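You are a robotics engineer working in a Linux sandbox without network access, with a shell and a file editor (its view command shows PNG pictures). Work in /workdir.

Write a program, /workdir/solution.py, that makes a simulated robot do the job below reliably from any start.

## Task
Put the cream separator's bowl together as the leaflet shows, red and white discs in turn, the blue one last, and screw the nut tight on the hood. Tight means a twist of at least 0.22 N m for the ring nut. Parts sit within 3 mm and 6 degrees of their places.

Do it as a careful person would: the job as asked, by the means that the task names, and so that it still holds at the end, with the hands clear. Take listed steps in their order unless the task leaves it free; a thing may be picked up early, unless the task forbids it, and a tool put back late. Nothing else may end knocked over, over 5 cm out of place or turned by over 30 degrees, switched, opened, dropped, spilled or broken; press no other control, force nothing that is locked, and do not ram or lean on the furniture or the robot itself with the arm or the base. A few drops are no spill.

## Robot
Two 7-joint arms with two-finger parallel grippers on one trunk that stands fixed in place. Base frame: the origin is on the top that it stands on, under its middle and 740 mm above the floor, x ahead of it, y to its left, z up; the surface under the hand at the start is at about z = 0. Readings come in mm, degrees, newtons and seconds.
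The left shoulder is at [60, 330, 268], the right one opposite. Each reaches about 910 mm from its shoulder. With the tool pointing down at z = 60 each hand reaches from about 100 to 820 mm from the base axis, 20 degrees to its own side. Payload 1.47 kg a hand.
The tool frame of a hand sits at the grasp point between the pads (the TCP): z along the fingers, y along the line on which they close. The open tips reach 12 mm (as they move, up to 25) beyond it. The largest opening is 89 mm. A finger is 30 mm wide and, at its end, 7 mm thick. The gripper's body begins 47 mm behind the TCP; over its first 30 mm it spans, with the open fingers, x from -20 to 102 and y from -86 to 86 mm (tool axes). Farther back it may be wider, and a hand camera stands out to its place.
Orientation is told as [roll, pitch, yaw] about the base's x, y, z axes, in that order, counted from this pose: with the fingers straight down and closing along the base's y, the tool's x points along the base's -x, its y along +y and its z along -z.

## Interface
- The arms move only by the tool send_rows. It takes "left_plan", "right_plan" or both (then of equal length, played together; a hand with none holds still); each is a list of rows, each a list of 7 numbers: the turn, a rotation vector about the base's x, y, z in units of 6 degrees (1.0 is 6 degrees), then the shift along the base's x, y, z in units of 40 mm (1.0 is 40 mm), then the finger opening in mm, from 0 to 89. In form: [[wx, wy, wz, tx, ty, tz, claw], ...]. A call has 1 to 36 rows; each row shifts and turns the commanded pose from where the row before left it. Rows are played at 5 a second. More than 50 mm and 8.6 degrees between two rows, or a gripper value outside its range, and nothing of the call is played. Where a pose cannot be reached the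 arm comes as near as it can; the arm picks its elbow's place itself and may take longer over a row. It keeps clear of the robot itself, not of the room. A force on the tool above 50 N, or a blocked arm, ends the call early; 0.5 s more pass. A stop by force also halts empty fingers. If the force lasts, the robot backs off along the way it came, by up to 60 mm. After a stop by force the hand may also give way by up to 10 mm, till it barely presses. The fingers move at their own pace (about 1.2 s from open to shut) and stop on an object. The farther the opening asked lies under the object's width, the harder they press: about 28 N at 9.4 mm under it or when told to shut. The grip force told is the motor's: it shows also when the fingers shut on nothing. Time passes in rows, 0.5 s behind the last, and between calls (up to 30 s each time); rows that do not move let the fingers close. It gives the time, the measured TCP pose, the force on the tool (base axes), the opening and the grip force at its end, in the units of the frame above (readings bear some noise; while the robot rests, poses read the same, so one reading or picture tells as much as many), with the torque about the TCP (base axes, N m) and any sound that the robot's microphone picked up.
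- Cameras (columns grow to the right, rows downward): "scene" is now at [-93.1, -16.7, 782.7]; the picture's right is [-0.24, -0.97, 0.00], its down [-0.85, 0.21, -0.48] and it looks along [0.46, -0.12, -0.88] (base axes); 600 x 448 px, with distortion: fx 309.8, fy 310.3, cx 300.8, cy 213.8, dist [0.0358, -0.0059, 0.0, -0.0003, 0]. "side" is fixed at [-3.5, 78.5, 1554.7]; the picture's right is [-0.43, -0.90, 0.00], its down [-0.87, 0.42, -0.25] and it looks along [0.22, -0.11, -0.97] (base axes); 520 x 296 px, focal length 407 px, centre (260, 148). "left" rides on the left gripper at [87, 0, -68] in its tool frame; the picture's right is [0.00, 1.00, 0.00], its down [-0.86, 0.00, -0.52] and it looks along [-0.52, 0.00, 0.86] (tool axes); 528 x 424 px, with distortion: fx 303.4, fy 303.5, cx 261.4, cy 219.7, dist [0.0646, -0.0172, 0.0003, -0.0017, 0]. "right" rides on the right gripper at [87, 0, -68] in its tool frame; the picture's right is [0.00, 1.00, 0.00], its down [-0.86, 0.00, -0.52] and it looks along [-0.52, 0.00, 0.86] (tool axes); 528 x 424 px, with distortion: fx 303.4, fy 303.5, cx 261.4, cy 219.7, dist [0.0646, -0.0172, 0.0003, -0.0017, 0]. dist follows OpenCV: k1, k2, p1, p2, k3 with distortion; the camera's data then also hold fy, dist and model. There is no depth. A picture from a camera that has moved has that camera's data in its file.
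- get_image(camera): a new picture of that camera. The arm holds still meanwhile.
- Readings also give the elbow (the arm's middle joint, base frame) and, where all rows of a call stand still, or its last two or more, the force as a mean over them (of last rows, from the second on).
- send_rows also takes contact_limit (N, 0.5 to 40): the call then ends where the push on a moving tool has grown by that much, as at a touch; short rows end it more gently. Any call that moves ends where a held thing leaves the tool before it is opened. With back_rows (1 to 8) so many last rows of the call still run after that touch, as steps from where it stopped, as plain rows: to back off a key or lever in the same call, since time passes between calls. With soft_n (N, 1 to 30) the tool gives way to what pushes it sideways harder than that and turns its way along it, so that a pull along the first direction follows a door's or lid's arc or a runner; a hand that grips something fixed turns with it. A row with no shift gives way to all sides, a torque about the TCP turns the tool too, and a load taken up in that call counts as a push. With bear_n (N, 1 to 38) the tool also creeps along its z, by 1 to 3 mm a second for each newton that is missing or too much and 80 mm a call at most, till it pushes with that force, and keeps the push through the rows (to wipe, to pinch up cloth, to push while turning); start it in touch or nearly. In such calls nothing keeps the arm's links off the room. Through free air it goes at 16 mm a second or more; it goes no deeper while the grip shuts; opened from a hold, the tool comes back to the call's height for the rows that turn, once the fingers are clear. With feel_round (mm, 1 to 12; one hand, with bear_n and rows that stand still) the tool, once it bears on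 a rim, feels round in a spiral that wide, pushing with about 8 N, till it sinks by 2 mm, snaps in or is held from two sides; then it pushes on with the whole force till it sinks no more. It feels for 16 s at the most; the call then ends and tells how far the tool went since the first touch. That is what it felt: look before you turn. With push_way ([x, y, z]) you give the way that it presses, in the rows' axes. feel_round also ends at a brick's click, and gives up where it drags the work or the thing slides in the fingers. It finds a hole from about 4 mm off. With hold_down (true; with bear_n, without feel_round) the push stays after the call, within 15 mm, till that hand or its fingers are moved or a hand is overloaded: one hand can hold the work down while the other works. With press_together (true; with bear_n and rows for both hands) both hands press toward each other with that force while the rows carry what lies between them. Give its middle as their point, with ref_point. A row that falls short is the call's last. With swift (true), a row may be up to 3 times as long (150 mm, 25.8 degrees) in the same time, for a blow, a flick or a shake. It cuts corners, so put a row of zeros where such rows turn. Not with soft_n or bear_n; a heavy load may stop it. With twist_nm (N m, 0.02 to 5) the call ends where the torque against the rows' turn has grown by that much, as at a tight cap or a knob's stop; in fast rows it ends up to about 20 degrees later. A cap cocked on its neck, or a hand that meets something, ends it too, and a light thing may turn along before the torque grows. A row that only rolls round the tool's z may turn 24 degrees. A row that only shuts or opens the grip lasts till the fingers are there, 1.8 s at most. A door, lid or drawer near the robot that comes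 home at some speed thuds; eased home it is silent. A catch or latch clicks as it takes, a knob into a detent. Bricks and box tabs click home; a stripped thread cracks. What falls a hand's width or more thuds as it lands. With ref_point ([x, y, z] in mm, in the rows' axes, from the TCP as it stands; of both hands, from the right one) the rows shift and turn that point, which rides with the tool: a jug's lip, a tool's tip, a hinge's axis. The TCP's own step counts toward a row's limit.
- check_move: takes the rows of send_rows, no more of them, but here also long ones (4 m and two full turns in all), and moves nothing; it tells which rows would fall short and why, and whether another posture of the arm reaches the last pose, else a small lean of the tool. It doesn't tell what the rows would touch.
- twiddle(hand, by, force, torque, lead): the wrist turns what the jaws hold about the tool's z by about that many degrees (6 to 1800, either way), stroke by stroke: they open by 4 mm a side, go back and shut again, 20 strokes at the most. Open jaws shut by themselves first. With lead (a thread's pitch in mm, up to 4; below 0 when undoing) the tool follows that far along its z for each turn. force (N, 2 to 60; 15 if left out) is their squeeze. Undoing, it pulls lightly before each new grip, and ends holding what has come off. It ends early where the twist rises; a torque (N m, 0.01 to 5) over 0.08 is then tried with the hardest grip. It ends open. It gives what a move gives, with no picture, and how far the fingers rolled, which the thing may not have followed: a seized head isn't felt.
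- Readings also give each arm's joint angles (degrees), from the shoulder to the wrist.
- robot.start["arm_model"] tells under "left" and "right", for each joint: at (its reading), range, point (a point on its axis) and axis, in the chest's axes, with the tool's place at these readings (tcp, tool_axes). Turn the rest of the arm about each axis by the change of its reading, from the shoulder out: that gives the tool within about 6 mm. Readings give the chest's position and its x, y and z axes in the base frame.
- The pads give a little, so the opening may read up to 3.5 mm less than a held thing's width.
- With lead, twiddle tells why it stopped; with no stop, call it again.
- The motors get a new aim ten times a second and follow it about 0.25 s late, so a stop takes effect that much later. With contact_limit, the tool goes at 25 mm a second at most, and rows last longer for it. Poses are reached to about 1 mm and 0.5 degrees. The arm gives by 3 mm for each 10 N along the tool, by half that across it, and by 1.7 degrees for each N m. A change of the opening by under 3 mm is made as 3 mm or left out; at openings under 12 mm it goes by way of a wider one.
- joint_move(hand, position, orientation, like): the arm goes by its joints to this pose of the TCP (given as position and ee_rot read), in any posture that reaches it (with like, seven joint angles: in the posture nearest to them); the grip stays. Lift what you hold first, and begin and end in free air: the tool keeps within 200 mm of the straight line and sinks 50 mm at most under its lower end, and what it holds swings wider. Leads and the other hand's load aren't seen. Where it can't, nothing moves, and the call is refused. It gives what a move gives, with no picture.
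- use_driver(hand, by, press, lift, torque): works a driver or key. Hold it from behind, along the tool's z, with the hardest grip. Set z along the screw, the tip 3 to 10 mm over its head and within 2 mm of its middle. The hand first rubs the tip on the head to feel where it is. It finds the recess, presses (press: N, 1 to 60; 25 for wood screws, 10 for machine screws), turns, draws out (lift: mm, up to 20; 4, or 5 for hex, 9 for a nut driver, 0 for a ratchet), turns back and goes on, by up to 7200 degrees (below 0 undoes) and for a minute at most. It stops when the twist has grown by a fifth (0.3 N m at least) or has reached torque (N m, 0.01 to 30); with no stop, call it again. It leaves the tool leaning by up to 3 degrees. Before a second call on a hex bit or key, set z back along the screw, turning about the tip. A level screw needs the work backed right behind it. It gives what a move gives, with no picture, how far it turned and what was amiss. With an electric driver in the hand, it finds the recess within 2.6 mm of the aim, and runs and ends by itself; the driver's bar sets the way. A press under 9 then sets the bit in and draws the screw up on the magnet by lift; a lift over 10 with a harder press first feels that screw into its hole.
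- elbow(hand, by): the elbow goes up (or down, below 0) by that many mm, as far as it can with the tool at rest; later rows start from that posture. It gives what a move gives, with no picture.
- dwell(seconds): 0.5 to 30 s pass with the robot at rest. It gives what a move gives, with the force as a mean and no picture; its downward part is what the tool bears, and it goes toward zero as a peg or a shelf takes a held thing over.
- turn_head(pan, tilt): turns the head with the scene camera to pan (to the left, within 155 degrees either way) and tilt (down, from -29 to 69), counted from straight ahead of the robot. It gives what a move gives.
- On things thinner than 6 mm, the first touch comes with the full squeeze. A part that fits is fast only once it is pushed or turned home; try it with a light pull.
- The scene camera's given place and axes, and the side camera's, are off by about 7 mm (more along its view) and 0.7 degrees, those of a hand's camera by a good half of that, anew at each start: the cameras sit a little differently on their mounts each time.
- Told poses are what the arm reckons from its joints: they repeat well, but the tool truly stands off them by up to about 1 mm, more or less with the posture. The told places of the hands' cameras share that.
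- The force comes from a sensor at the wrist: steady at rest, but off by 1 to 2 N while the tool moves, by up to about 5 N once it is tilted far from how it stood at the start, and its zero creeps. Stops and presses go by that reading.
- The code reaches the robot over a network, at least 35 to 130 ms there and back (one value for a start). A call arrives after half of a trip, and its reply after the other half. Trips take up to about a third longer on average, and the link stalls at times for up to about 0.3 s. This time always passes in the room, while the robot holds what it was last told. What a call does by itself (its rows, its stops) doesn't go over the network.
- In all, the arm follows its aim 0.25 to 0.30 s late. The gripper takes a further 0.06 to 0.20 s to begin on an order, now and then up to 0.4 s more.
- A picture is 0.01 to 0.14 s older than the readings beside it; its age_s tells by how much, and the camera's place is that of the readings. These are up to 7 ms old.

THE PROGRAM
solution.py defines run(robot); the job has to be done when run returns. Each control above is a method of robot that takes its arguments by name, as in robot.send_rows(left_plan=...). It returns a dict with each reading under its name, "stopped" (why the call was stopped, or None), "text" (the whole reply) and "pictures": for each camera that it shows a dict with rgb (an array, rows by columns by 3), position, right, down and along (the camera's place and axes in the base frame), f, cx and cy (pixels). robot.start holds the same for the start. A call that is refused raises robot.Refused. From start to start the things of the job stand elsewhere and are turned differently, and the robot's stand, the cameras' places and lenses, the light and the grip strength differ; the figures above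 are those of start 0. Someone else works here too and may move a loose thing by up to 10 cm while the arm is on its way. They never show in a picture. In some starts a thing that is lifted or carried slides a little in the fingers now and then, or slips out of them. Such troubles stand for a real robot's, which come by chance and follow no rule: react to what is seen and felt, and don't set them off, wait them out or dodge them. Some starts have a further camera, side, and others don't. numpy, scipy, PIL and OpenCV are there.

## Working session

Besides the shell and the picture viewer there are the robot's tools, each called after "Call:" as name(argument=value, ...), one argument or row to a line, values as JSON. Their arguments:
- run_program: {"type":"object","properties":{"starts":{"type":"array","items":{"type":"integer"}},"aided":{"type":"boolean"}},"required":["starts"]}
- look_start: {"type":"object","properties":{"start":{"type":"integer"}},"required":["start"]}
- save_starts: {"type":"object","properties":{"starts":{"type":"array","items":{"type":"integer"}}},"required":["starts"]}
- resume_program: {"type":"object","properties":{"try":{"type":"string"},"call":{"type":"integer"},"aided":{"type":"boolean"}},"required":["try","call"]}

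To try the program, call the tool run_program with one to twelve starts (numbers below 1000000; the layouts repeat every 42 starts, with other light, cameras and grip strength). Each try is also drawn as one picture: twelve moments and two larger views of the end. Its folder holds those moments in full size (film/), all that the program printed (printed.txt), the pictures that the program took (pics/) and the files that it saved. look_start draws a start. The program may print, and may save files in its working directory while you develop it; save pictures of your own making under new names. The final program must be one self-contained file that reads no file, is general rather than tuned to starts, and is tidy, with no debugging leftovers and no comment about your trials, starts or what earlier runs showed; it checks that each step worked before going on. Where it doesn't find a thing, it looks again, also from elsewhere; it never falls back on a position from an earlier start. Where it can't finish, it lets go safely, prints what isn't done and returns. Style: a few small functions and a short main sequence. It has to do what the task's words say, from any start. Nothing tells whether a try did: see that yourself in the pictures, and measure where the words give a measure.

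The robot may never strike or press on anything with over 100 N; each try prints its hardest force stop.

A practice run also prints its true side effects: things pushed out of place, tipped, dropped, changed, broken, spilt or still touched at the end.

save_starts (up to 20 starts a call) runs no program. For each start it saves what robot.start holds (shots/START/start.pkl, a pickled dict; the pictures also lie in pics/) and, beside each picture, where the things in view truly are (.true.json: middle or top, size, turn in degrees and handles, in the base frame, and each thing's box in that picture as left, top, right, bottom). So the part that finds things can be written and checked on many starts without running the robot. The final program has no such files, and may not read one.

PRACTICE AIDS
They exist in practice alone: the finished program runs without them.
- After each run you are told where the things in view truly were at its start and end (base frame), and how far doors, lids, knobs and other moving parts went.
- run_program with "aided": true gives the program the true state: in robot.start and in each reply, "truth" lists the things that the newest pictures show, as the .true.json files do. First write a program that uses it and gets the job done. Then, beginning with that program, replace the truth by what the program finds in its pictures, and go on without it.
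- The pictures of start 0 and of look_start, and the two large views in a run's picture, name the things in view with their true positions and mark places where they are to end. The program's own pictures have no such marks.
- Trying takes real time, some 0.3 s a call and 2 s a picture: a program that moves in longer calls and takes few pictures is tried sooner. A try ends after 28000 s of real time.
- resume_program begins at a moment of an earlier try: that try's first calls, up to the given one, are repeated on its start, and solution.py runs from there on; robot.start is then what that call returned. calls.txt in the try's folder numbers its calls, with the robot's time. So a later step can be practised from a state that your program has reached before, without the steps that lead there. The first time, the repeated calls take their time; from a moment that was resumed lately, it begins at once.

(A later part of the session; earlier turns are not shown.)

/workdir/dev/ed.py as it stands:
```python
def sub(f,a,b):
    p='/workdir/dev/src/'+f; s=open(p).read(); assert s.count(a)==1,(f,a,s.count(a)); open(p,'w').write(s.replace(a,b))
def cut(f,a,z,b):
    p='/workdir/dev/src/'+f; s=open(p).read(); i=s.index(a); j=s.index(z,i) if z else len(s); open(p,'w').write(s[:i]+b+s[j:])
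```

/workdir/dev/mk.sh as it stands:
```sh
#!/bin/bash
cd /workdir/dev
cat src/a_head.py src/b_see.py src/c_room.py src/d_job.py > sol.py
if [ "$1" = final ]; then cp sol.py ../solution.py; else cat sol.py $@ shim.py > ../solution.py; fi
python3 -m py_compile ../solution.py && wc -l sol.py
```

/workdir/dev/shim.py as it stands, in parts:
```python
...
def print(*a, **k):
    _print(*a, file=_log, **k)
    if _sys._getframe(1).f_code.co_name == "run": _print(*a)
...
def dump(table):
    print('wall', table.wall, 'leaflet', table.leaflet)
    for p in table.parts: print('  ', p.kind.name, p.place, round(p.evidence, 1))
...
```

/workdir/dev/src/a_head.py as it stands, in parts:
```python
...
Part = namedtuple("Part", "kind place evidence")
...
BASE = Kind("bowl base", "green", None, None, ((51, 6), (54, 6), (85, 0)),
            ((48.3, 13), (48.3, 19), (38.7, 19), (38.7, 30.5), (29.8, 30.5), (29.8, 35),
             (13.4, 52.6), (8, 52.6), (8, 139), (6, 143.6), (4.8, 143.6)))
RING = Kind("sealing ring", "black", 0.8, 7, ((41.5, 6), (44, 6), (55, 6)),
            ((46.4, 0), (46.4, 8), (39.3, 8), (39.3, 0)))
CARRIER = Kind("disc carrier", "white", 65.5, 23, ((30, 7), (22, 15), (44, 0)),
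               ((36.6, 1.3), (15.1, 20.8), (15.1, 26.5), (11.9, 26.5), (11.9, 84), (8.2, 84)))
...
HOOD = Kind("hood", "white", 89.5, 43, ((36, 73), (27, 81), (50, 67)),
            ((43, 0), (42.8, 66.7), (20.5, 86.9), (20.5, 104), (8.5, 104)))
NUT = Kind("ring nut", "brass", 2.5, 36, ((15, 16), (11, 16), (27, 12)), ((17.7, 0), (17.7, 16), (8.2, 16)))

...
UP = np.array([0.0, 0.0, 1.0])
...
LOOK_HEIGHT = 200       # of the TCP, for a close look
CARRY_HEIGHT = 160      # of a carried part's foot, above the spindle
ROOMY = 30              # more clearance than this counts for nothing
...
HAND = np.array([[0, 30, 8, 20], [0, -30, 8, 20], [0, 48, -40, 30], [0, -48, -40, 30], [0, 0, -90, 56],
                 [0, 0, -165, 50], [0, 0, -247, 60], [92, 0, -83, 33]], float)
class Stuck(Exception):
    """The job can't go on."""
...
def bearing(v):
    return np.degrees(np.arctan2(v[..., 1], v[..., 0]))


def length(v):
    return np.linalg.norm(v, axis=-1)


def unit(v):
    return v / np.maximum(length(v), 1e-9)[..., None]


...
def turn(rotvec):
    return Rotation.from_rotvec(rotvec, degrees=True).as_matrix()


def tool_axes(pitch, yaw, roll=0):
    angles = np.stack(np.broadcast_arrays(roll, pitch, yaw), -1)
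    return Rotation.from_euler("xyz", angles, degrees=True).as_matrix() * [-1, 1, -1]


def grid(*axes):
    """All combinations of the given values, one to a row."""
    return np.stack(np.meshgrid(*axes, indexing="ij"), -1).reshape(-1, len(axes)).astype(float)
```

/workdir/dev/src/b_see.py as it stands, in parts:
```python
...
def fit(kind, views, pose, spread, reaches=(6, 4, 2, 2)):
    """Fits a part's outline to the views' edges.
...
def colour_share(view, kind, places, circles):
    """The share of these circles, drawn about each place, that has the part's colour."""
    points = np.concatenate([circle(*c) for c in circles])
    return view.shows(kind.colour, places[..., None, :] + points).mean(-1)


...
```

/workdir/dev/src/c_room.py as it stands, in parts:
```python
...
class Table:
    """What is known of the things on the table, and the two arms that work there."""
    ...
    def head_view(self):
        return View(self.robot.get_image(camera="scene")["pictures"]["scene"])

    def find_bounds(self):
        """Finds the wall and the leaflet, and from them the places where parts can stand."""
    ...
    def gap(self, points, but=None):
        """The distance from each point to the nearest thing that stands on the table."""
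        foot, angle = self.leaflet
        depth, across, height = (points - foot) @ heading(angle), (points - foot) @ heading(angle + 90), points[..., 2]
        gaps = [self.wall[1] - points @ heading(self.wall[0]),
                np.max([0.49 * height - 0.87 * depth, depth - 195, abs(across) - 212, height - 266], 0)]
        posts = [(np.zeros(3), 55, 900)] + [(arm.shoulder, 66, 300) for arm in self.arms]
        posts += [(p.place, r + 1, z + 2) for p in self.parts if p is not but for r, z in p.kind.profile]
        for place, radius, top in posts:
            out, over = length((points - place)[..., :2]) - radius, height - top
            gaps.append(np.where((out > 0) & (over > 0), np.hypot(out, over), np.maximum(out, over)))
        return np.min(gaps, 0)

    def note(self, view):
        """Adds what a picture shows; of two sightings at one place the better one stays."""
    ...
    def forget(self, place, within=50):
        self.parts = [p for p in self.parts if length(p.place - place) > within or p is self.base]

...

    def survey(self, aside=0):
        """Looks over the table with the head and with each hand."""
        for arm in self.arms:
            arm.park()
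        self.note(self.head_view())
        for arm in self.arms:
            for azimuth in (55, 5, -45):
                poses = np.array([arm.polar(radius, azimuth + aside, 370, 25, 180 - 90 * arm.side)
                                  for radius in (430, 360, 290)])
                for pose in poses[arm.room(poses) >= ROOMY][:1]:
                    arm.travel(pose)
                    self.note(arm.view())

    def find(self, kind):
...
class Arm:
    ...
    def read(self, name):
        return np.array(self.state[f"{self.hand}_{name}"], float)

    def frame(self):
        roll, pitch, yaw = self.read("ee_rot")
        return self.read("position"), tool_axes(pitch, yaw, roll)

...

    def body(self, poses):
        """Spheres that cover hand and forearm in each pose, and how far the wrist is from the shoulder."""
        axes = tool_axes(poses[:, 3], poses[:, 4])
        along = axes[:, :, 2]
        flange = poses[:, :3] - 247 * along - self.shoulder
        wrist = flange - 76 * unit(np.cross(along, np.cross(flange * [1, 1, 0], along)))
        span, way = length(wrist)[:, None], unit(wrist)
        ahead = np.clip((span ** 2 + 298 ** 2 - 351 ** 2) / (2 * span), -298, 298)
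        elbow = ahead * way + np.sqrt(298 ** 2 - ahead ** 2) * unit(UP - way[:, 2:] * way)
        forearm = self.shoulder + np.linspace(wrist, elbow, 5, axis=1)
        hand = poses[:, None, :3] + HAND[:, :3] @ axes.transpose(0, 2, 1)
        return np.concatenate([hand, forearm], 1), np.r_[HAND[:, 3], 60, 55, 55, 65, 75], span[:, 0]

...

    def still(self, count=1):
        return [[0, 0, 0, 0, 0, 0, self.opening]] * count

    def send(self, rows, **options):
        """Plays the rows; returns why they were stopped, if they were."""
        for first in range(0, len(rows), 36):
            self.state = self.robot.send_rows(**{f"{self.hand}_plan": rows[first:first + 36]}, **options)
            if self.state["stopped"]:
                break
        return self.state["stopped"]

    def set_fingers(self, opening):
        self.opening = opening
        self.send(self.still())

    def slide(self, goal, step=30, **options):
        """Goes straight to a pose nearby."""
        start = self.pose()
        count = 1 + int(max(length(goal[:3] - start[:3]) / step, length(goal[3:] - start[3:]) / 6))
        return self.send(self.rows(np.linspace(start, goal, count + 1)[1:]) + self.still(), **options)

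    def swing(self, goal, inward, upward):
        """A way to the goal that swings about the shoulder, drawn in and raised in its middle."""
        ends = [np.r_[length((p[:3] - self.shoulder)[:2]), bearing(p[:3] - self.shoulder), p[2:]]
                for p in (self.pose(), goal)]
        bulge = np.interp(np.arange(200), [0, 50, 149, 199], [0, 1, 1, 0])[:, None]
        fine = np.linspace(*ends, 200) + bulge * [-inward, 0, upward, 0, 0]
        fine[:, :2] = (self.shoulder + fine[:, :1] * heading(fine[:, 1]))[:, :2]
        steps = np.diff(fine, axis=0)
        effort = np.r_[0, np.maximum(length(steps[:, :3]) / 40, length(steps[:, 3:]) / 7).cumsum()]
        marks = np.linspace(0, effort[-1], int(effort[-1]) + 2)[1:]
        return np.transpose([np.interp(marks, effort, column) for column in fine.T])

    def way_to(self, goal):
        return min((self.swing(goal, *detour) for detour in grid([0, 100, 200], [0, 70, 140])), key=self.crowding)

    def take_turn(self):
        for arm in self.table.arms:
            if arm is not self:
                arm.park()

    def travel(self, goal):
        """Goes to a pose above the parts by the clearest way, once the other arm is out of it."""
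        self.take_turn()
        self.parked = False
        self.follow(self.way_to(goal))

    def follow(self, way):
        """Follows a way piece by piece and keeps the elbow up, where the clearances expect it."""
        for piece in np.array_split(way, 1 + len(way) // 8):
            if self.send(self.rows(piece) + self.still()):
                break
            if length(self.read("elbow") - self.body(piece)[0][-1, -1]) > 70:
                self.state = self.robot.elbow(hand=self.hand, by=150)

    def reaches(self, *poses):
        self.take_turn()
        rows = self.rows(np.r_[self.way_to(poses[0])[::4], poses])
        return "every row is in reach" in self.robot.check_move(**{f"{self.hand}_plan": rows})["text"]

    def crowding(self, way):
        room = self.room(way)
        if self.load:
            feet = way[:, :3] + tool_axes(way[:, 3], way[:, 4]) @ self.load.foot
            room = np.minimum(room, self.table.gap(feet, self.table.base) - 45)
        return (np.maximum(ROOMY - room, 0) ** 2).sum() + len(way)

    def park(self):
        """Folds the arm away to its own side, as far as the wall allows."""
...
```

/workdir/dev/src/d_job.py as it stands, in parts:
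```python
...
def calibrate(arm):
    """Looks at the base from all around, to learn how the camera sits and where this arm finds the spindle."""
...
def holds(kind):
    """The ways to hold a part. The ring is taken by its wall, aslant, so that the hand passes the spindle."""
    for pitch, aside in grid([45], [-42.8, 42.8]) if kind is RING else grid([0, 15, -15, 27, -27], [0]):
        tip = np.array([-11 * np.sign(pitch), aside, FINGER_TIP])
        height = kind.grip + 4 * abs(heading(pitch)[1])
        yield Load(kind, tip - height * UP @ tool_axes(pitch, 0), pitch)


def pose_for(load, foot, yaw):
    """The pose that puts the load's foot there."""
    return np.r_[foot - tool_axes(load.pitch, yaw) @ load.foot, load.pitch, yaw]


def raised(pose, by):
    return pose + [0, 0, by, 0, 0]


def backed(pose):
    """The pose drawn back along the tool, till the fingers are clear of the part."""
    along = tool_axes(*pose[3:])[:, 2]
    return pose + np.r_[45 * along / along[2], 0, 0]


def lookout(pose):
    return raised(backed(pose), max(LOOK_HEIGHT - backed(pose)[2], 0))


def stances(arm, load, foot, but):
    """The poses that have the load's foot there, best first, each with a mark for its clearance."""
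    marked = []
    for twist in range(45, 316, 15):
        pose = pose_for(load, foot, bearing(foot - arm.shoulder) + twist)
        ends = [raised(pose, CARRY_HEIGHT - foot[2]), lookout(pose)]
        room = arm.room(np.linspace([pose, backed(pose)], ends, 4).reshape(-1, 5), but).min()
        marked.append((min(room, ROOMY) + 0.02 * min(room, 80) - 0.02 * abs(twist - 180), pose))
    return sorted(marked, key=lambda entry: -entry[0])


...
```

```bash
cd /workdir/dev; python3 - <<'EOF'
from ed import *
sub('a_head.py','"brass", 2.5, 36','"brass", 4, 36')
sub('c_room.py','''for p in self.parts if p is not but for r, z in p.kind.profile]''','''for p in self.parts for r, z in p.kind.profile
                  if but is None or length((p.place - but)[:2]) > 30]''')
sub('c_room.py','''        for arm in self.arms:
            arm.park()
        self.note(self.head_view())
        for arm in self.arms:
            for azimuth''','''        self.glance()
        for arm in self.arms:
            arm.opening = 89
            for azimuth''')
sub('c_room.py','''    def survey(self''','''    def glance(self):
        for arm in self.arms:
            arm.park()
        self.note(self.head_view())

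    def survey(self''')
cut('c_room.py','    def body(self','    def still(','''    def posture(self, poses):
        """Elbow, wrist and the forearm's axis in each pose, with the elbow up; told from the shoulder."""
        along = tool_axes(poses[:, 3], poses[:, 4])[:, :, 2]
        flange = poses[:, :3] - 247 * along - self.shoulder
        axis = flange * [1, 1, 0]
        for _ in range(4):
            wrist = flange - 76 * unit(np.cross(along, np.cross(axis, along)))
            span, way = length(wrist)[:, None], unit(wrist)
            ahead = np.clip((span ** 2 + 298 ** 2 - 351 ** 2) / (2 * span), -298, 298)
            elbow = ahead * way + np.sqrt(298 ** 2 - ahead ** 2) * unit(UP - way[:, 2:] * way)
            axis = 0.975 * unit(wrist - elbow) + 0.221 * np.cross(unit(np.cross(UP, way)), unit(wrist - elbow))
        return elbow, wrist, axis

    def room(self, poses, but=None):
        """The clearance in each pose: from the things around, the ends of reach and a straight wrist."""
        axes = tool_axes(poses[:, 3], poses[:, 4])
        elbow, wrist, axis = self.posture(poses)
        hand = poses[:, None, :3] + HAND[:, :3] @ axes.transpose(0, 2, 1)
        forearm = self.shoulder + np.linspace(wrist, elbow, 5, axis=1)
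        hinge = np.cross(axis, axes[:, :, 2])
        bent_back = np.minimum((hinge * unit(np.cross(UP, wrist))).sum(1), 0)
        return np.min([(self.table.gap(hand, but) - HAND[:, 3]).min(1),
                       (hand[..., 2] - HAND[:, 3])[:, 2:].min(1) + 10,
                       (self.table.gap(forearm) - [60, 55, 55, 65, 75]).min(1),
                       length(wrist) - 135, 2 * (642 - length(wrist)),
                       200 * (np.sqrt(abs(length(hinge) ** 2 - bent_back ** 2)) - 0.25),
                       172 - abs(bearing((axis[:, None] @ axes)[:, 0]))], 0)

    def rows(self, poses, step=45):
        """Rows that lead from where the hand is through these poses."""
        shifts = np.diff(np.r_[[self.read("position")], poses[:, :3]], axis=0)
        turns = Rotation.from_matrix(np.r_[[self.frame()[1]], tool_axes(poses[:, 3], poses[:, 4])])
        spins = (turns[1:] * turns[:-1].inv()).as_rotvec(degrees=True)
        counts = 1 + np.maximum(length(shifts) / step, length(spins) / 8.3).astype(int)
        rows = np.repeat(np.c_[spins / 6, shifts / 40] / counts[:, None], counts, axis=0)
        return [[*row, self.opening] for row in rows.tolist()]

''')
cut('c_room.py','        start = self.pose()\n        count','    def swing','''        return self.send(self.rows(goal[None], step) + self.still(), **options)

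''')
cut('c_room.py','        for piece in np.array_split','    def reaches','''        for piece in np.array_split(way, 1 + len(way) // 10):
            if self.send(self.rows(piece) + self.still()):
                break
            sag = self.shoulder[2] + self.posture(piece)[0][-1, 2] - self.read("elbow")[2]
            if sag > (40 if self.table.gap(self.read("elbow")) > 180 else 10):
                self.state = self.robot.elbow(hand=self.hand, by=float(sag))

''')
sub('c_room.py','''        rows = self.rows(np.r_[self.way_to(poses[0])[::4], poses])
        return''','''        rows = np.array(self.rows(np.r_[self.way_to(poses[0]), poses]))
        return''')
cut('c_room.py','    def reaches','    def crowding','')
cut('c_room.py','    def take_turn','    def travel','')
sub('c_room.py','''        self.take_turn()
''','''        for arm in self.table.arms:
            if arm is not self:
                arm.park()
''')
sub('c_room.py','self.table.gap(feet, self.table.base)','self.table.gap(feet, self.spindle)')
cut('d_job.py','def stances',None,'''def stance(arm, load, foot):
    """The clearest pose that has the load's foot there, as a mark for it and the pose."""
    twists = np.arange(30, 331, 10)
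    poses = [pose_for(load, foot, bearing(foot - arm.shoulder) + twist) for twist in twists]
    ways = np.array([np.linspace([p, backed(p)], [raised(p, CARRY_HEIGHT - foot[2]), lookout(p)], 4) for p in poses])
    room = arm.room(ways.reshape(-1, 5), foot).reshape(len(poses), -1).min(1)
    marks = np.minimum(room, ROOMY) * (1 + np.minimum(room, 80) / 1000 - abs(twists - 180) / 1000)
    return marks.max(), poses[marks.argmax()]


def can_put_on(arm, load):
    return stance(arm, load, arm.spindle + 33 * UP)[0] > 8 and not (load.kind is NUT and load.pitch)


def plan_grip(table, part):
    """Picks the arm, the hold and the yaw for a part, with an eye on putting it in."""
    options = []
    for arm in table.arms:
        for load in holds(part.kind):
            mark, pose = stance(arm, load, part.place)
            cost = 0.3 * abs(load.pitch) + 12 * (not can_put_on(arm, load)) + 0.01 * length(part.place - arm.shoulder)
            options += [(mark - cost, arm, load, pose[4])] * int(mark > 0)
    if not options:
        raise Stuck(f"no hand gets at the {part.kind.name}")
    print('plan', part.kind.name, part.place, [(round(o[0]), o[1].hand, int(o[2].pitch), round(o[3])) for o in sorted(options, key=lambda o: -o[0])[:3]])
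    return max(options, key=lambda option: option[0])[1:]


def look_closely(arm, part):
    """The part as the hand's camera finds it now, or None if it isn't there any more."""
    arm.table.forget(part.place)
    arm.table.note(arm.view())
    return next((p for p in arm.table.parts if p.kind is part.kind and length(p.place - part.place) < 20), None)


def holding(arm):
    return bool(arm.load) and abs(arm.read("grip_width") - arm.load.kind.width) < 4


def pick(table, kind):
    """Tries to take a part of this kind off the table; returns the arm that has it, or None."""
    part = table.find(kind)
    arm, load, yaw = plan_grip(table, part)
    arm.opening = 89
    arm.travel(lookout(pose_for(load, part.place, yaw)))
    part = look_closely(arm, part)
    if not part:
        return None
    print('seen', part.place, part.evidence)
    pose = pose_for(load, part.place, yaw)
    arm.opening = kind.width + 18
    if arm.slide(backed(pose), contact_limit=4) or not look_closely(arm, part):
        arm.slide(lookout(pose))
        return None
    arm.slide(pose, contact_limit=4)
    arm.set_fingers(max(kind.width - 14, 0))
    place, axes = arm.frame()
    arm.load = load._replace(foot=np.where([1, 0, 1], (part.place - place) @ axes, load.foot))
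    table.forget(part.place)
    if holding(arm):
        arm.slide(raised(pose, CARRY_HEIGHT), step=20)
    if holding(arm):
        return arm
    let_go(arm)
    return None


def let_go(arm):
    """Opens the fingers, takes the hand up and looks at what is under it."""
    kind, arm.load = arm.load.kind, None
    arm.set_fingers(kind.width + (7 if kind is RING else 14))
    pose = arm.pose()
    arm.slide(raised(pose, max(LOOK_HEIGHT + 20 - pose[2], 0)))
    arm.set_fingers(89)
    return arm.view()


def set_down(arm):
    """Stands the load on a free spot, where the arm nearer to the spindle can take it from straight above."""
    table = arm.table
    taker = min(table.arms, key=lambda a: length(a.spindle - a.shoulder))
    spots = arm.spindle + grid(np.arange(-200, 201, 20), np.arange(-260, 261, 20), [0])
    marks = np.minimum(table.gap(spots), 90)
    for a in (arm, taker):
        marks -= np.maximum(abs(length((spots - a.shoulder)[:, :2]) - 430) - 150, 0)
    spot = spots[(marks - 0.05 * length(spots - arm.spindle)).argmax()]
    goal = stance(arm, arm.load, spot)[1]
    arm.travel(raised(goal, CARRY_HEIGHT))
    if holding(arm):
        arm.slide(raised(goal, -2), contact_limit=3)
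    table.note(let_go(arm))


def lower(arm, goal):
    """Lowers the load over the spindle to the goal's height, feeling for the way where it catches."""
    for tries_left in (2, 1, 0):
        arm.slide(raised(goal, -2), contact_limit=3)
        down = arm.pose()[2] < goal[2] + (15 if arm.load.kind in (CARRIER, NUT, RING) else 3)
        if down or not holding(arm) or not tries_left:
            return down and holding(arm)
        arm.send(arm.still(3), bear_n=4, feel_round=4, push_way=[0, 0, -1])
        goal = np.r_[arm.pose()[:2], goal[2:]]


def rests_at(view, kind, foot):
    """Whether the picture shows the part with its foot there."""
    x, share, _ = fit(kind, [view], lambda x, _: (foot + x[:3], turn([*x[3:], 0])), (1, 1, 2, 1, 1), (4, 2, 2))
    print('rests', kind.name, x, share, colour_share(view, kind, foot, kind.patch[:2]))
    return share > 0.6 and length(x) < 3 and colour_share(view, kind, foot, kind.patch[:2]) > 0.4


def screw_down(arm):
    for _ in range(5):
        arm.state = arm.robot.twiddle(hand=arm.hand, by=900, force=15, torque=0.35, lead=2)
        if arm.state["stopped"]:
            return "torque" in arm.state["stopped"]
    return False


def put_on(arm, seat):
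    """Carries the load to the spindle and lets it down to its seat; tells whether it sits there."""
    kind = arm.load.kind
    lowest = {RING: 33, CARRIER: seat, HOOD: seat, NUT: 141}.get(kind, max(seat, 55))
    goal = stance(arm, arm.load, arm.spindle + lowest * UP)[1]
    arm.travel(raised(goal, CARRY_HEIGHT - lowest))
    arm.view()
    print('goal', goal)
    felt = holding(arm) and lower(arm, goal) and (kind is not NUT or screw_down(arm))
    view = let_go(arm)
    if rests_at(view, kind, arm.spindle + seat * UP) or felt:
        return True
    arm.table.note(view)
    return False


def fit_part(table, kind, seat):
    for _ in range(8):
        arm = pick(table, kind)
        if arm and not can_put_on(arm, arm.load):
            set_down(arm)
        elif arm and put_on(arm, seat):
            return
    raise Stuck(f"the {kind.name} doesn't go on")


def run(robot):
    table = Table(robot)
    try:
        table.find_bounds()
        table.glance()
        table.base = table.find(BASE)
        for arm in table.arms[::-1]:
            calibrate(arm)
        table.base = Part(BASE, arm.spindle, np.inf)
        table.parts = [table.base]
        table.survey()
        dump(table)
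        while table.steps:
            fit_part(table, *table.steps[0])
            table.steps.pop(0)
    except Stuck as why:
        print(f"Not done: {why}.")
    for arm in table.arms:
        arm.park()
''')
EOF
./mk.sh
```

```text
714 sol.py
```

Call:
run_program(
  starts=[1,2,3,4,5,6,7,12],
  aided=true,
)

```text
start 1: the program ran to its end; ended at 1269 s after 736 calls; force stops 0; side effects: none; picture: runs/014_start1/film.png
truly, at the start (base frame, mm): sealing ring middle [205.0, 17.0, 4.0], turned -38.0 degrees; disc carrier middle [350.0, 20.0, 42.0], turned -7.0 degrees; ribbed disc middle [312.0, 177.0, 13.0], turned 85.0 degrees; smooth disc middle [465.0, -314.0, 13.0], turned -103.0 degrees; ribbed disc middle [451.0, 15.0, 13.0], turned -73.0 degrees; smooth disc middle [556.0, 266.0, 13.0], turned 110.0 degrees; ribbed disc middle [292.0, 319.0, 13.0], turned 130.0 degrees; smooth disc middle [286.0, -259.0, 13.0], turned 31.0 degrees; cream disc middle [455.0, 361.0, 18.0], turned -95.0 degrees; bowl hood middle [278.0, -466.0, 52.0], turned -52.0 degrees; ring nut middle [99.0, -178.0, 8.0], turned 96.0 degrees; separator leaflet middle [643.0, -90.0, 133.0], turned -87.0 degrees
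truly, at the end (base frame, mm): sealing ring middle [330.0, -100.0, 24.0], turned -78.0 degrees; disc carrier middle [330.0, -100.0, 76.0], turned -51.0 degrees; ribbed disc middle [330.0, -100.0, 55.0], turned 56.0 degrees; smooth disc middle [331.0, -100.0, 79.0], turned -65.0 degrees; ribbed disc middle [331.0, -100.0, 87.0], turned -92.0 degrees; smooth disc middle [330.0, -101.0, 63.0], turned 58.0 degrees; ribbed disc middle [331.0, -100.0, 71.0], turned 75.0 degrees; smooth disc middle [330.0, -100.0, 95.0], turned 43.0 degrees; cream disc middle [330.0, -101.0, 107.0], turned -158.0 degrees; bowl hood middle [405.0, -327.0, 44.0], turned 47.0 degrees; ring nut middle [99.0, -178.0, 8.0], turned 96.0 degrees
Not done: the hood doesn't go on.

start 2: the program ran to its end; ended at 761 s after 328 calls; force stops 0; side effects: none; picture: runs/014_start2/film.png
truly, at the start (base frame, mm): sealing ring middle [145.0, -4.0, 4.0], turned 65.0 degrees; disc carrier middle [365.0, 96.0, 42.0], turned 150.0 degrees; ribbed disc middle [255.0, 147.0, 13.0], turned -98.0 degrees; smooth disc middle [212.0, -174.0, 13.0], turned 77.0 degrees; ribbed disc middle [417.0, -333.0, 13.0], turned -171.0 degrees; smooth disc middle [501.0, 253.0, 13.0], turned -94.0 degrees; ribbed disc middle [136.0, 174.0, 13.0], turned -123.0 degrees; smooth disc middle [44.0, -167.0, 13.0], turned 157.0 degrees; cream disc middle [367.0, 289.0, 18.0], turned 79.0 degrees; bowl hood middle [346.0, -205.0, 52.0], turned -117.0 degrees; ring nut middle [321.0, -363.0, 8.0], turned 58.0 degrees; separator leaflet middle [578.0, -94.0, 133.0], turned -88.0 degrees
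truly, at the end (base frame, mm): sealing ring middle [280.0, -50.0, 24.0], turned 3.0 degrees; disc carrier middle [280.0, -51.0, 76.0], turned 126.0 degrees; ribbed disc middle [280.0, -50.0, 55.0], turned -113.0 degrees; smooth disc middle [279.0, -50.0, 79.0], turned 88.0 degrees; ribbed disc middle [280.0, -50.0, 71.0], turned -96.0 degrees; smooth disc middle [280.0, -50.0, 63.0], turned -141.0 degrees; ribbed disc middle [280.0, -51.0, 87.0], turned -83.0 degrees; smooth disc middle [280.0, -51.0, 95.0], turned 161.0 degrees; cream disc middle [280.0, -50.0, 107.0], turned 26.0 degrees; bowl hood middle [281.0, -50.0, 80.0], turned -87.0 degrees; ring nut middle [280.0, -50.0, 140.0], turned 27.0 degrees

start 3: the program ran to its end; ended at 748 s after 410 calls; force stops 0; side effects: none; picture: runs/014_start3/film.png
truly, at the start (base frame, mm): sealing ring middle [141.0, 94.0, 4.0], turned 52.0 degrees; disc carrier middle [249.0, -84.0, 42.0], turned 72.0 degrees; ribbed disc middle [443.0, 506.0, 13.0], turned -174.0 degrees; smooth disc middle [389.0, 51.0, 13.0], turned 141.0 degrees; ribbed disc middle [366.0, -269.0, 13.0], turned 2.0 degrees; smooth disc middle [270.0, 513.0, 13.0], turned -112.0 degrees; ribbed disc middle [235.0, 364.0, 13.0], turned 49.0 degrees; smooth disc middle [270.0, -229.0, 13.0], turned 106.0 degrees; cream disc middle [391.0, 388.0, 18.0], turned 99.0 degrees; bowl hood middle [387.0, -96.0, 52.0], turned -175.0 degrees; ring nut middle [158.0, -217.0, 8.0], turned -114.0 degrees; separator leaflet middle [578.0, 78.0, 133.0], turned -96.0 degrees
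truly, at the end (base frame, mm): sealing ring middle [280.0, 50.0, 24.0], turned 4.0 degrees; disc carrier middle [280.0, 50.0, 76.0], turned 96.0 degrees; ribbed disc middle [280.0, 49.0, 71.0], turned 119.0 degrees; smooth disc middle [280.0, 50.0, 95.0], turned 119.0 degrees; ribbed disc middle [280.0, 50.0, 55.0], turned 52.0 degrees; smooth disc middle [280.0, 50.0, 63.0], turned 157.0 degrees; ribbed disc middle [280.0, 51.0, 87.0], turned 57.0 degrees; smooth disc middle [280.0, 49.0, 79.0], turned 123.0 degrees; cream disc middle [281.0, 50.0, 107.0], turned 37.0 degrees; bowl hood middle [280.0, 49.0, 80.0], turned -153.0 degrees; ring nut middle [158.0, -217.0, 8.0], turned -114.0 degrees
Not done: the ring nut doesn't go on.

start 4: the program ran to its end; ended at 637 s after 343 calls; force stops 0; side effects: none; picture: runs/014_start4/film.png
truly, at the start (base frame, mm): sealing ring middle [140.0, -230.0, 4.0], turned 27.0 degrees; disc carrier middle [428.0, -79.0, 42.0], turned -167.0 degrees; ribbed disc middle [198.0, -19.0, 13.0], turned 136.0 degrees; smooth disc middle [449.0, -356.0, 13.0], turned -48.0 degrees; ribbed disc middle [695.0, -243.0, 13.0], turned 13.0 degrees; smooth disc middle [102.0, -76.0, 13.0], turned -41.0 degrees; ribbed disc middle [56.0, 106.0, 13.0], turned -61.0 degrees; smooth disc middle [781.0, -446.0, 13.0], turned -116.0 degrees; cream disc middle [247.0, 172.0, 18.0], turned 0.0 degrees; bowl hood middle [551.0, -208.0, 52.0], turned 25.0 degrees; ring nut middle [372.0, -316.0, 8.0], turned 68.0 degrees; separator leaflet middle [571.0, 43.0, 133.0], turned -49.0 degrees
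truly, at the end (base frame, mm): sealing ring middle [375.0, -191.0, 24.0], turned 122.0 degrees; disc carrier middle [375.0, -191.0, 76.0], turned -178.0 degrees; ribbed disc middle [374.0, -191.0, 55.0], turned 97.0 degrees; smooth disc middle [375.0, -191.0, 79.0], turned -20.0 degrees; ribbed disc middle [375.0, -191.0, 87.0], turned 60.0 degrees; smooth disc middle [374.0, -191.0, 63.0], turned 0.0 degrees; ribbed disc middle [374.0, -191.0, 71.0], turned -28.0 degrees; smooth disc middle [781.0, -446.0, 13.0], turned -116.0 degrees; cream disc middle [247.0, 172.0, 18.0], turned 0.0 degrees; bowl hood middle [551.0, -208.0, 52.0], turned 25.0 degrees; ring nut middle [372.0, -316.0, 8.0], turned 68.0 degrees
Not done: the white disc doesn't go on.

start 5: the program ran to its end; ended at 872 s after 485 calls; force stops 0; side effects: none; picture: runs/014_start5/film.png
truly, at the start (base frame, mm): sealing ring middle [233.0, 78.0, 4.0], turned -106.0 degrees; disc carrier middle [467.0, -78.0, 42.0], turned -17.0 degrees; ribbed disc middle [196.0, -48.0, 13.0], turned 4.0 degrees; smooth disc middle [220.0, -457.0, 13.0], turned -87.0 degrees; ribbed disc middle [281.0, -287.0, 13.0], turned 2.0 degrees; smooth disc middle [385.0, 44.0, 13.0], turned 162.0 degrees; ribbed disc middle [347.0, 252.0, 13.0], turned -85.0 degrees; smooth disc middle [381.0, -435.0, 13.0], turned -77.0 degrees; cream disc middle [476.0, 280.0, 18.0], turned -10.0 degrees; bowl hood middle [547.0, -352.0, 52.0], turned -129.0 degrees; ring nut middle [416.0, -186.0, 8.0], turned -32.0 degrees; separator leaflet middle [645.0, -46.0, 133.0], turned -85.0 degrees
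truly, at the end (base frame, mm): sealing ring middle [330.0, -100.0, 24.0], turned -143.0 degrees; disc carrier middle [330.0, -100.0, 76.0], turned -8.0 degrees; ribbed disc middle [330.0, -100.0, 55.0], turned -22.0 degrees; smooth disc middle [220.0, -457.0, 13.0], turned -87.0 degrees; ribbed disc middle [187.0, -220.0, 13.0], turned 129.0 degrees; smooth disc middle [330.0, -100.0, 63.0], turned 147.0 degrees; ribbed disc middle [330.0, -99.0, 71.0], turned -128.0 degrees; smooth disc middle [330.0, -100.0, 79.0], turned -22.0 degrees; cream disc middle [476.0, 280.0, 18.0], turned -10.0 degrees; bowl hood middle [547.0, -352.0, 52.0], turned -129.0 degrees; ring nut middle [416.0, -186.0, 8.0], turned -32.0 degrees
Not done: the red disc doesn't go on.

start 6: the program ran to its end; ended at 1134 s after 639 calls; force stops 0; side effects: none; picture: runs/014_start6/film.png
truly, at the start (base frame, mm): sealing ring middle [203.0, 257.0, 4.0], turned -15.0 degrees; disc carrier middle [434.0, 229.0, 42.0], turned -17.0 degrees; ribbed disc middle [209.0, 401.0, 13.0], turned 45.0 degrees; smooth disc middle [404.0, -100.0, 13.0], turned -38.0 degrees; ribbed disc middle [248.0, -337.0, 13.0], turned 120.0 degrees; smooth disc middle [450.0, 365.0, 13.0], turned -156.0 degrees; ribbed disc middle [305.0, 523.0, 13.0], turned -121.0 degrees; smooth disc middle [537.0, -232.0, 13.0], turned -35.0 degrees; cream disc middle [678.0, 406.0, 18.0], turned -67.0 degrees; bowl hood middle [401.0, -220.0, 52.0], turned 87.0 degrees; ring nut middle [442.0, 70.0, 8.0], turned -57.0 degrees; separator leaflet middle [646.0, 56.0, 133.0], turned -85.0 degrees
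truly, at the end (base frame, mm): sealing ring middle [330.0, 100.0, 24.0], turned -26.0 degrees; disc carrier middle [330.0, 100.0, 76.0], turned -45.0 degrees; ribbed disc middle [330.0, 99.0, 55.0], turned -20.0 degrees; smooth disc middle [330.0, 100.0, 79.0], turned -34.0 degrees; ribbed disc middle [330.0, 100.0, 71.0], turned -179.0 degrees; smooth disc middle [450.0, 365.0, 13.0], turned -156.0 degrees; ribbed disc middle [259.0, 527.0, 13.0], turned -94.0 degrees; smooth disc middle [331.0, 99.0, 63.0], turned 22.0 degrees; cream disc middle [678.0, 406.0, 18.0], turned -67.0 degrees; bowl hood middle [401.0, -220.0, 52.0], turned 87.0 degrees; ring nut middle [442.0, 70.0, 8.0], turned -57.0 degrees
Not done: the red disc doesn't go on.

start 7: the program ran to its end; ended at 895 s after 512 calls; force stops 0; side effects: none; picture: runs/014_start7/film.png
truly, at the start (base frame, mm): sealing ring middle [270.0, -55.0, 4.0], turned 77.0 degrees; disc carrier middle [210.0, -182.0, 42.0], turned -2.0 degrees; ribbed disc middle [140.0, -28.0, 13.0], turned -12.0 degrees; smooth disc middle [218.0, -315.0, 13.0], turned 72.0 degrees; ribbed disc middle [493.0, -507.0, 13.0], turned 175.0 degrees; smooth disc middle [328.0, 85.0, 13.0], turned -92.0 degrees; ribbed disc middle [203.0, 144.0, 13.0], turned -145.0 degrees; smooth disc middle [357.0, -670.0, 13.0], turned 150.0 degrees; cream disc middle [466.0, 166.0, 18.0], turned 87.0 degrees; bowl hood middle [426.0, -75.0, 52.0], turned 44.0 degrees; ring nut middle [359.0, -359.0, 8.0], turned -107.0 degrees
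truly, at the end (base frame, mm): sealing ring middle [330.0, -200.0, 24.0], turned 60.0 degrees; disc carrier middle [330.0, -200.0, 76.0], turned 9.0 degrees; ribbed disc middle [331.0, -200.0, 71.0], turned -11.0 degrees; smooth disc middle [330.0, -200.0, 79.0], turned 73.0 degrees; ribbed disc middle [331.0, -200.0, 87.0], turned -137.0 degrees; smooth disc middle [330.0, -200.0, 63.0], turned -111.0 degrees; ribbed disc middle [330.0, -200.0, 55.0], turned 171.0 degrees; smooth disc middle [357.0, -670.0, 13.0], turned 150.0 degrees; cream disc middle [466.0, 166.0, 18.0], turned 87.0 degrees; bowl hood middle [426.0, -75.0, 52.0], turned 44.0 degrees; ring nut middle [359.0, -359.0, 8.0], turned -107.0 degrees
Not done: the white disc doesn't go on.

start 12: the program ran to its end; ended at 485 s after 264 calls; force stops 0; side effects: none; picture: runs/014_start12/film.png
truly, at the start (base frame, mm): sealing ring middle [194.0, -184.0, 4.0], turned -18.0 degrees; disc carrier middle [317.0, -48.0, 42.0], turned 85.0 degrees; ribbed disc middle [128.0, -62.0, 13.0], turned 127.0 degrees; smooth disc middle [549.0, -464.0, 13.0], turned 54.0 degrees; ribbed disc middle [697.0, -276.0, 13.0], turned 24.0 degrees; smooth disc middle [124.0, 187.0, 13.0], turned 133.0 degrees; ribbed disc middle [277.0, 68.0, 13.0], turned 53.0 degrees; smooth disc middle [828.0, -452.0, 13.0], turned 66.0 degrees; cream disc middle [309.0, 187.0, 18.0], turned 30.0 degrees; bowl hood middle [467.0, -299.0, 52.0], turned -40.0 degrees; ring nut middle [342.0, -326.0, 8.0], turned 146.0 degrees; separator leaflet middle [557.0, 33.0, 133.0], turned -50.0 degrees
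truly, at the end (base frame, mm): sealing ring middle [375.0, -191.0, 24.0], turned 12.0 degrees; disc carrier middle [375.0, -190.0, 76.0], turned 62.0 degrees; ribbed disc middle [376.0, -191.0, 55.0], turned 133.0 degrees; smooth disc middle [376.0, -191.0, 63.0], turned 95.0 degrees; ribbed disc middle [375.0, -191.0, 71.0], turned 44.0 degrees; smooth disc middle [124.0, 187.0, 13.0], turned 133.0 degrees; ribbed disc middle [277.0, 68.0, 13.0], turned 53.0 degrees; smooth disc middle [828.0, -452.0, 13.0], turned 66.0 degrees; cream disc middle [309.0, 187.0, 18.0], turned 30.0 degrees; bowl hood middle [467.0, -299.0, 52.0], turned -40.0 degrees; ring nut middle [342.0, -326.0, 8.0], turned 146.0 degrees; separator leaflet middle [557.0, 33.0, 133.0], turned -50.0 degrees
Not done: the white disc doesn't go on.
```

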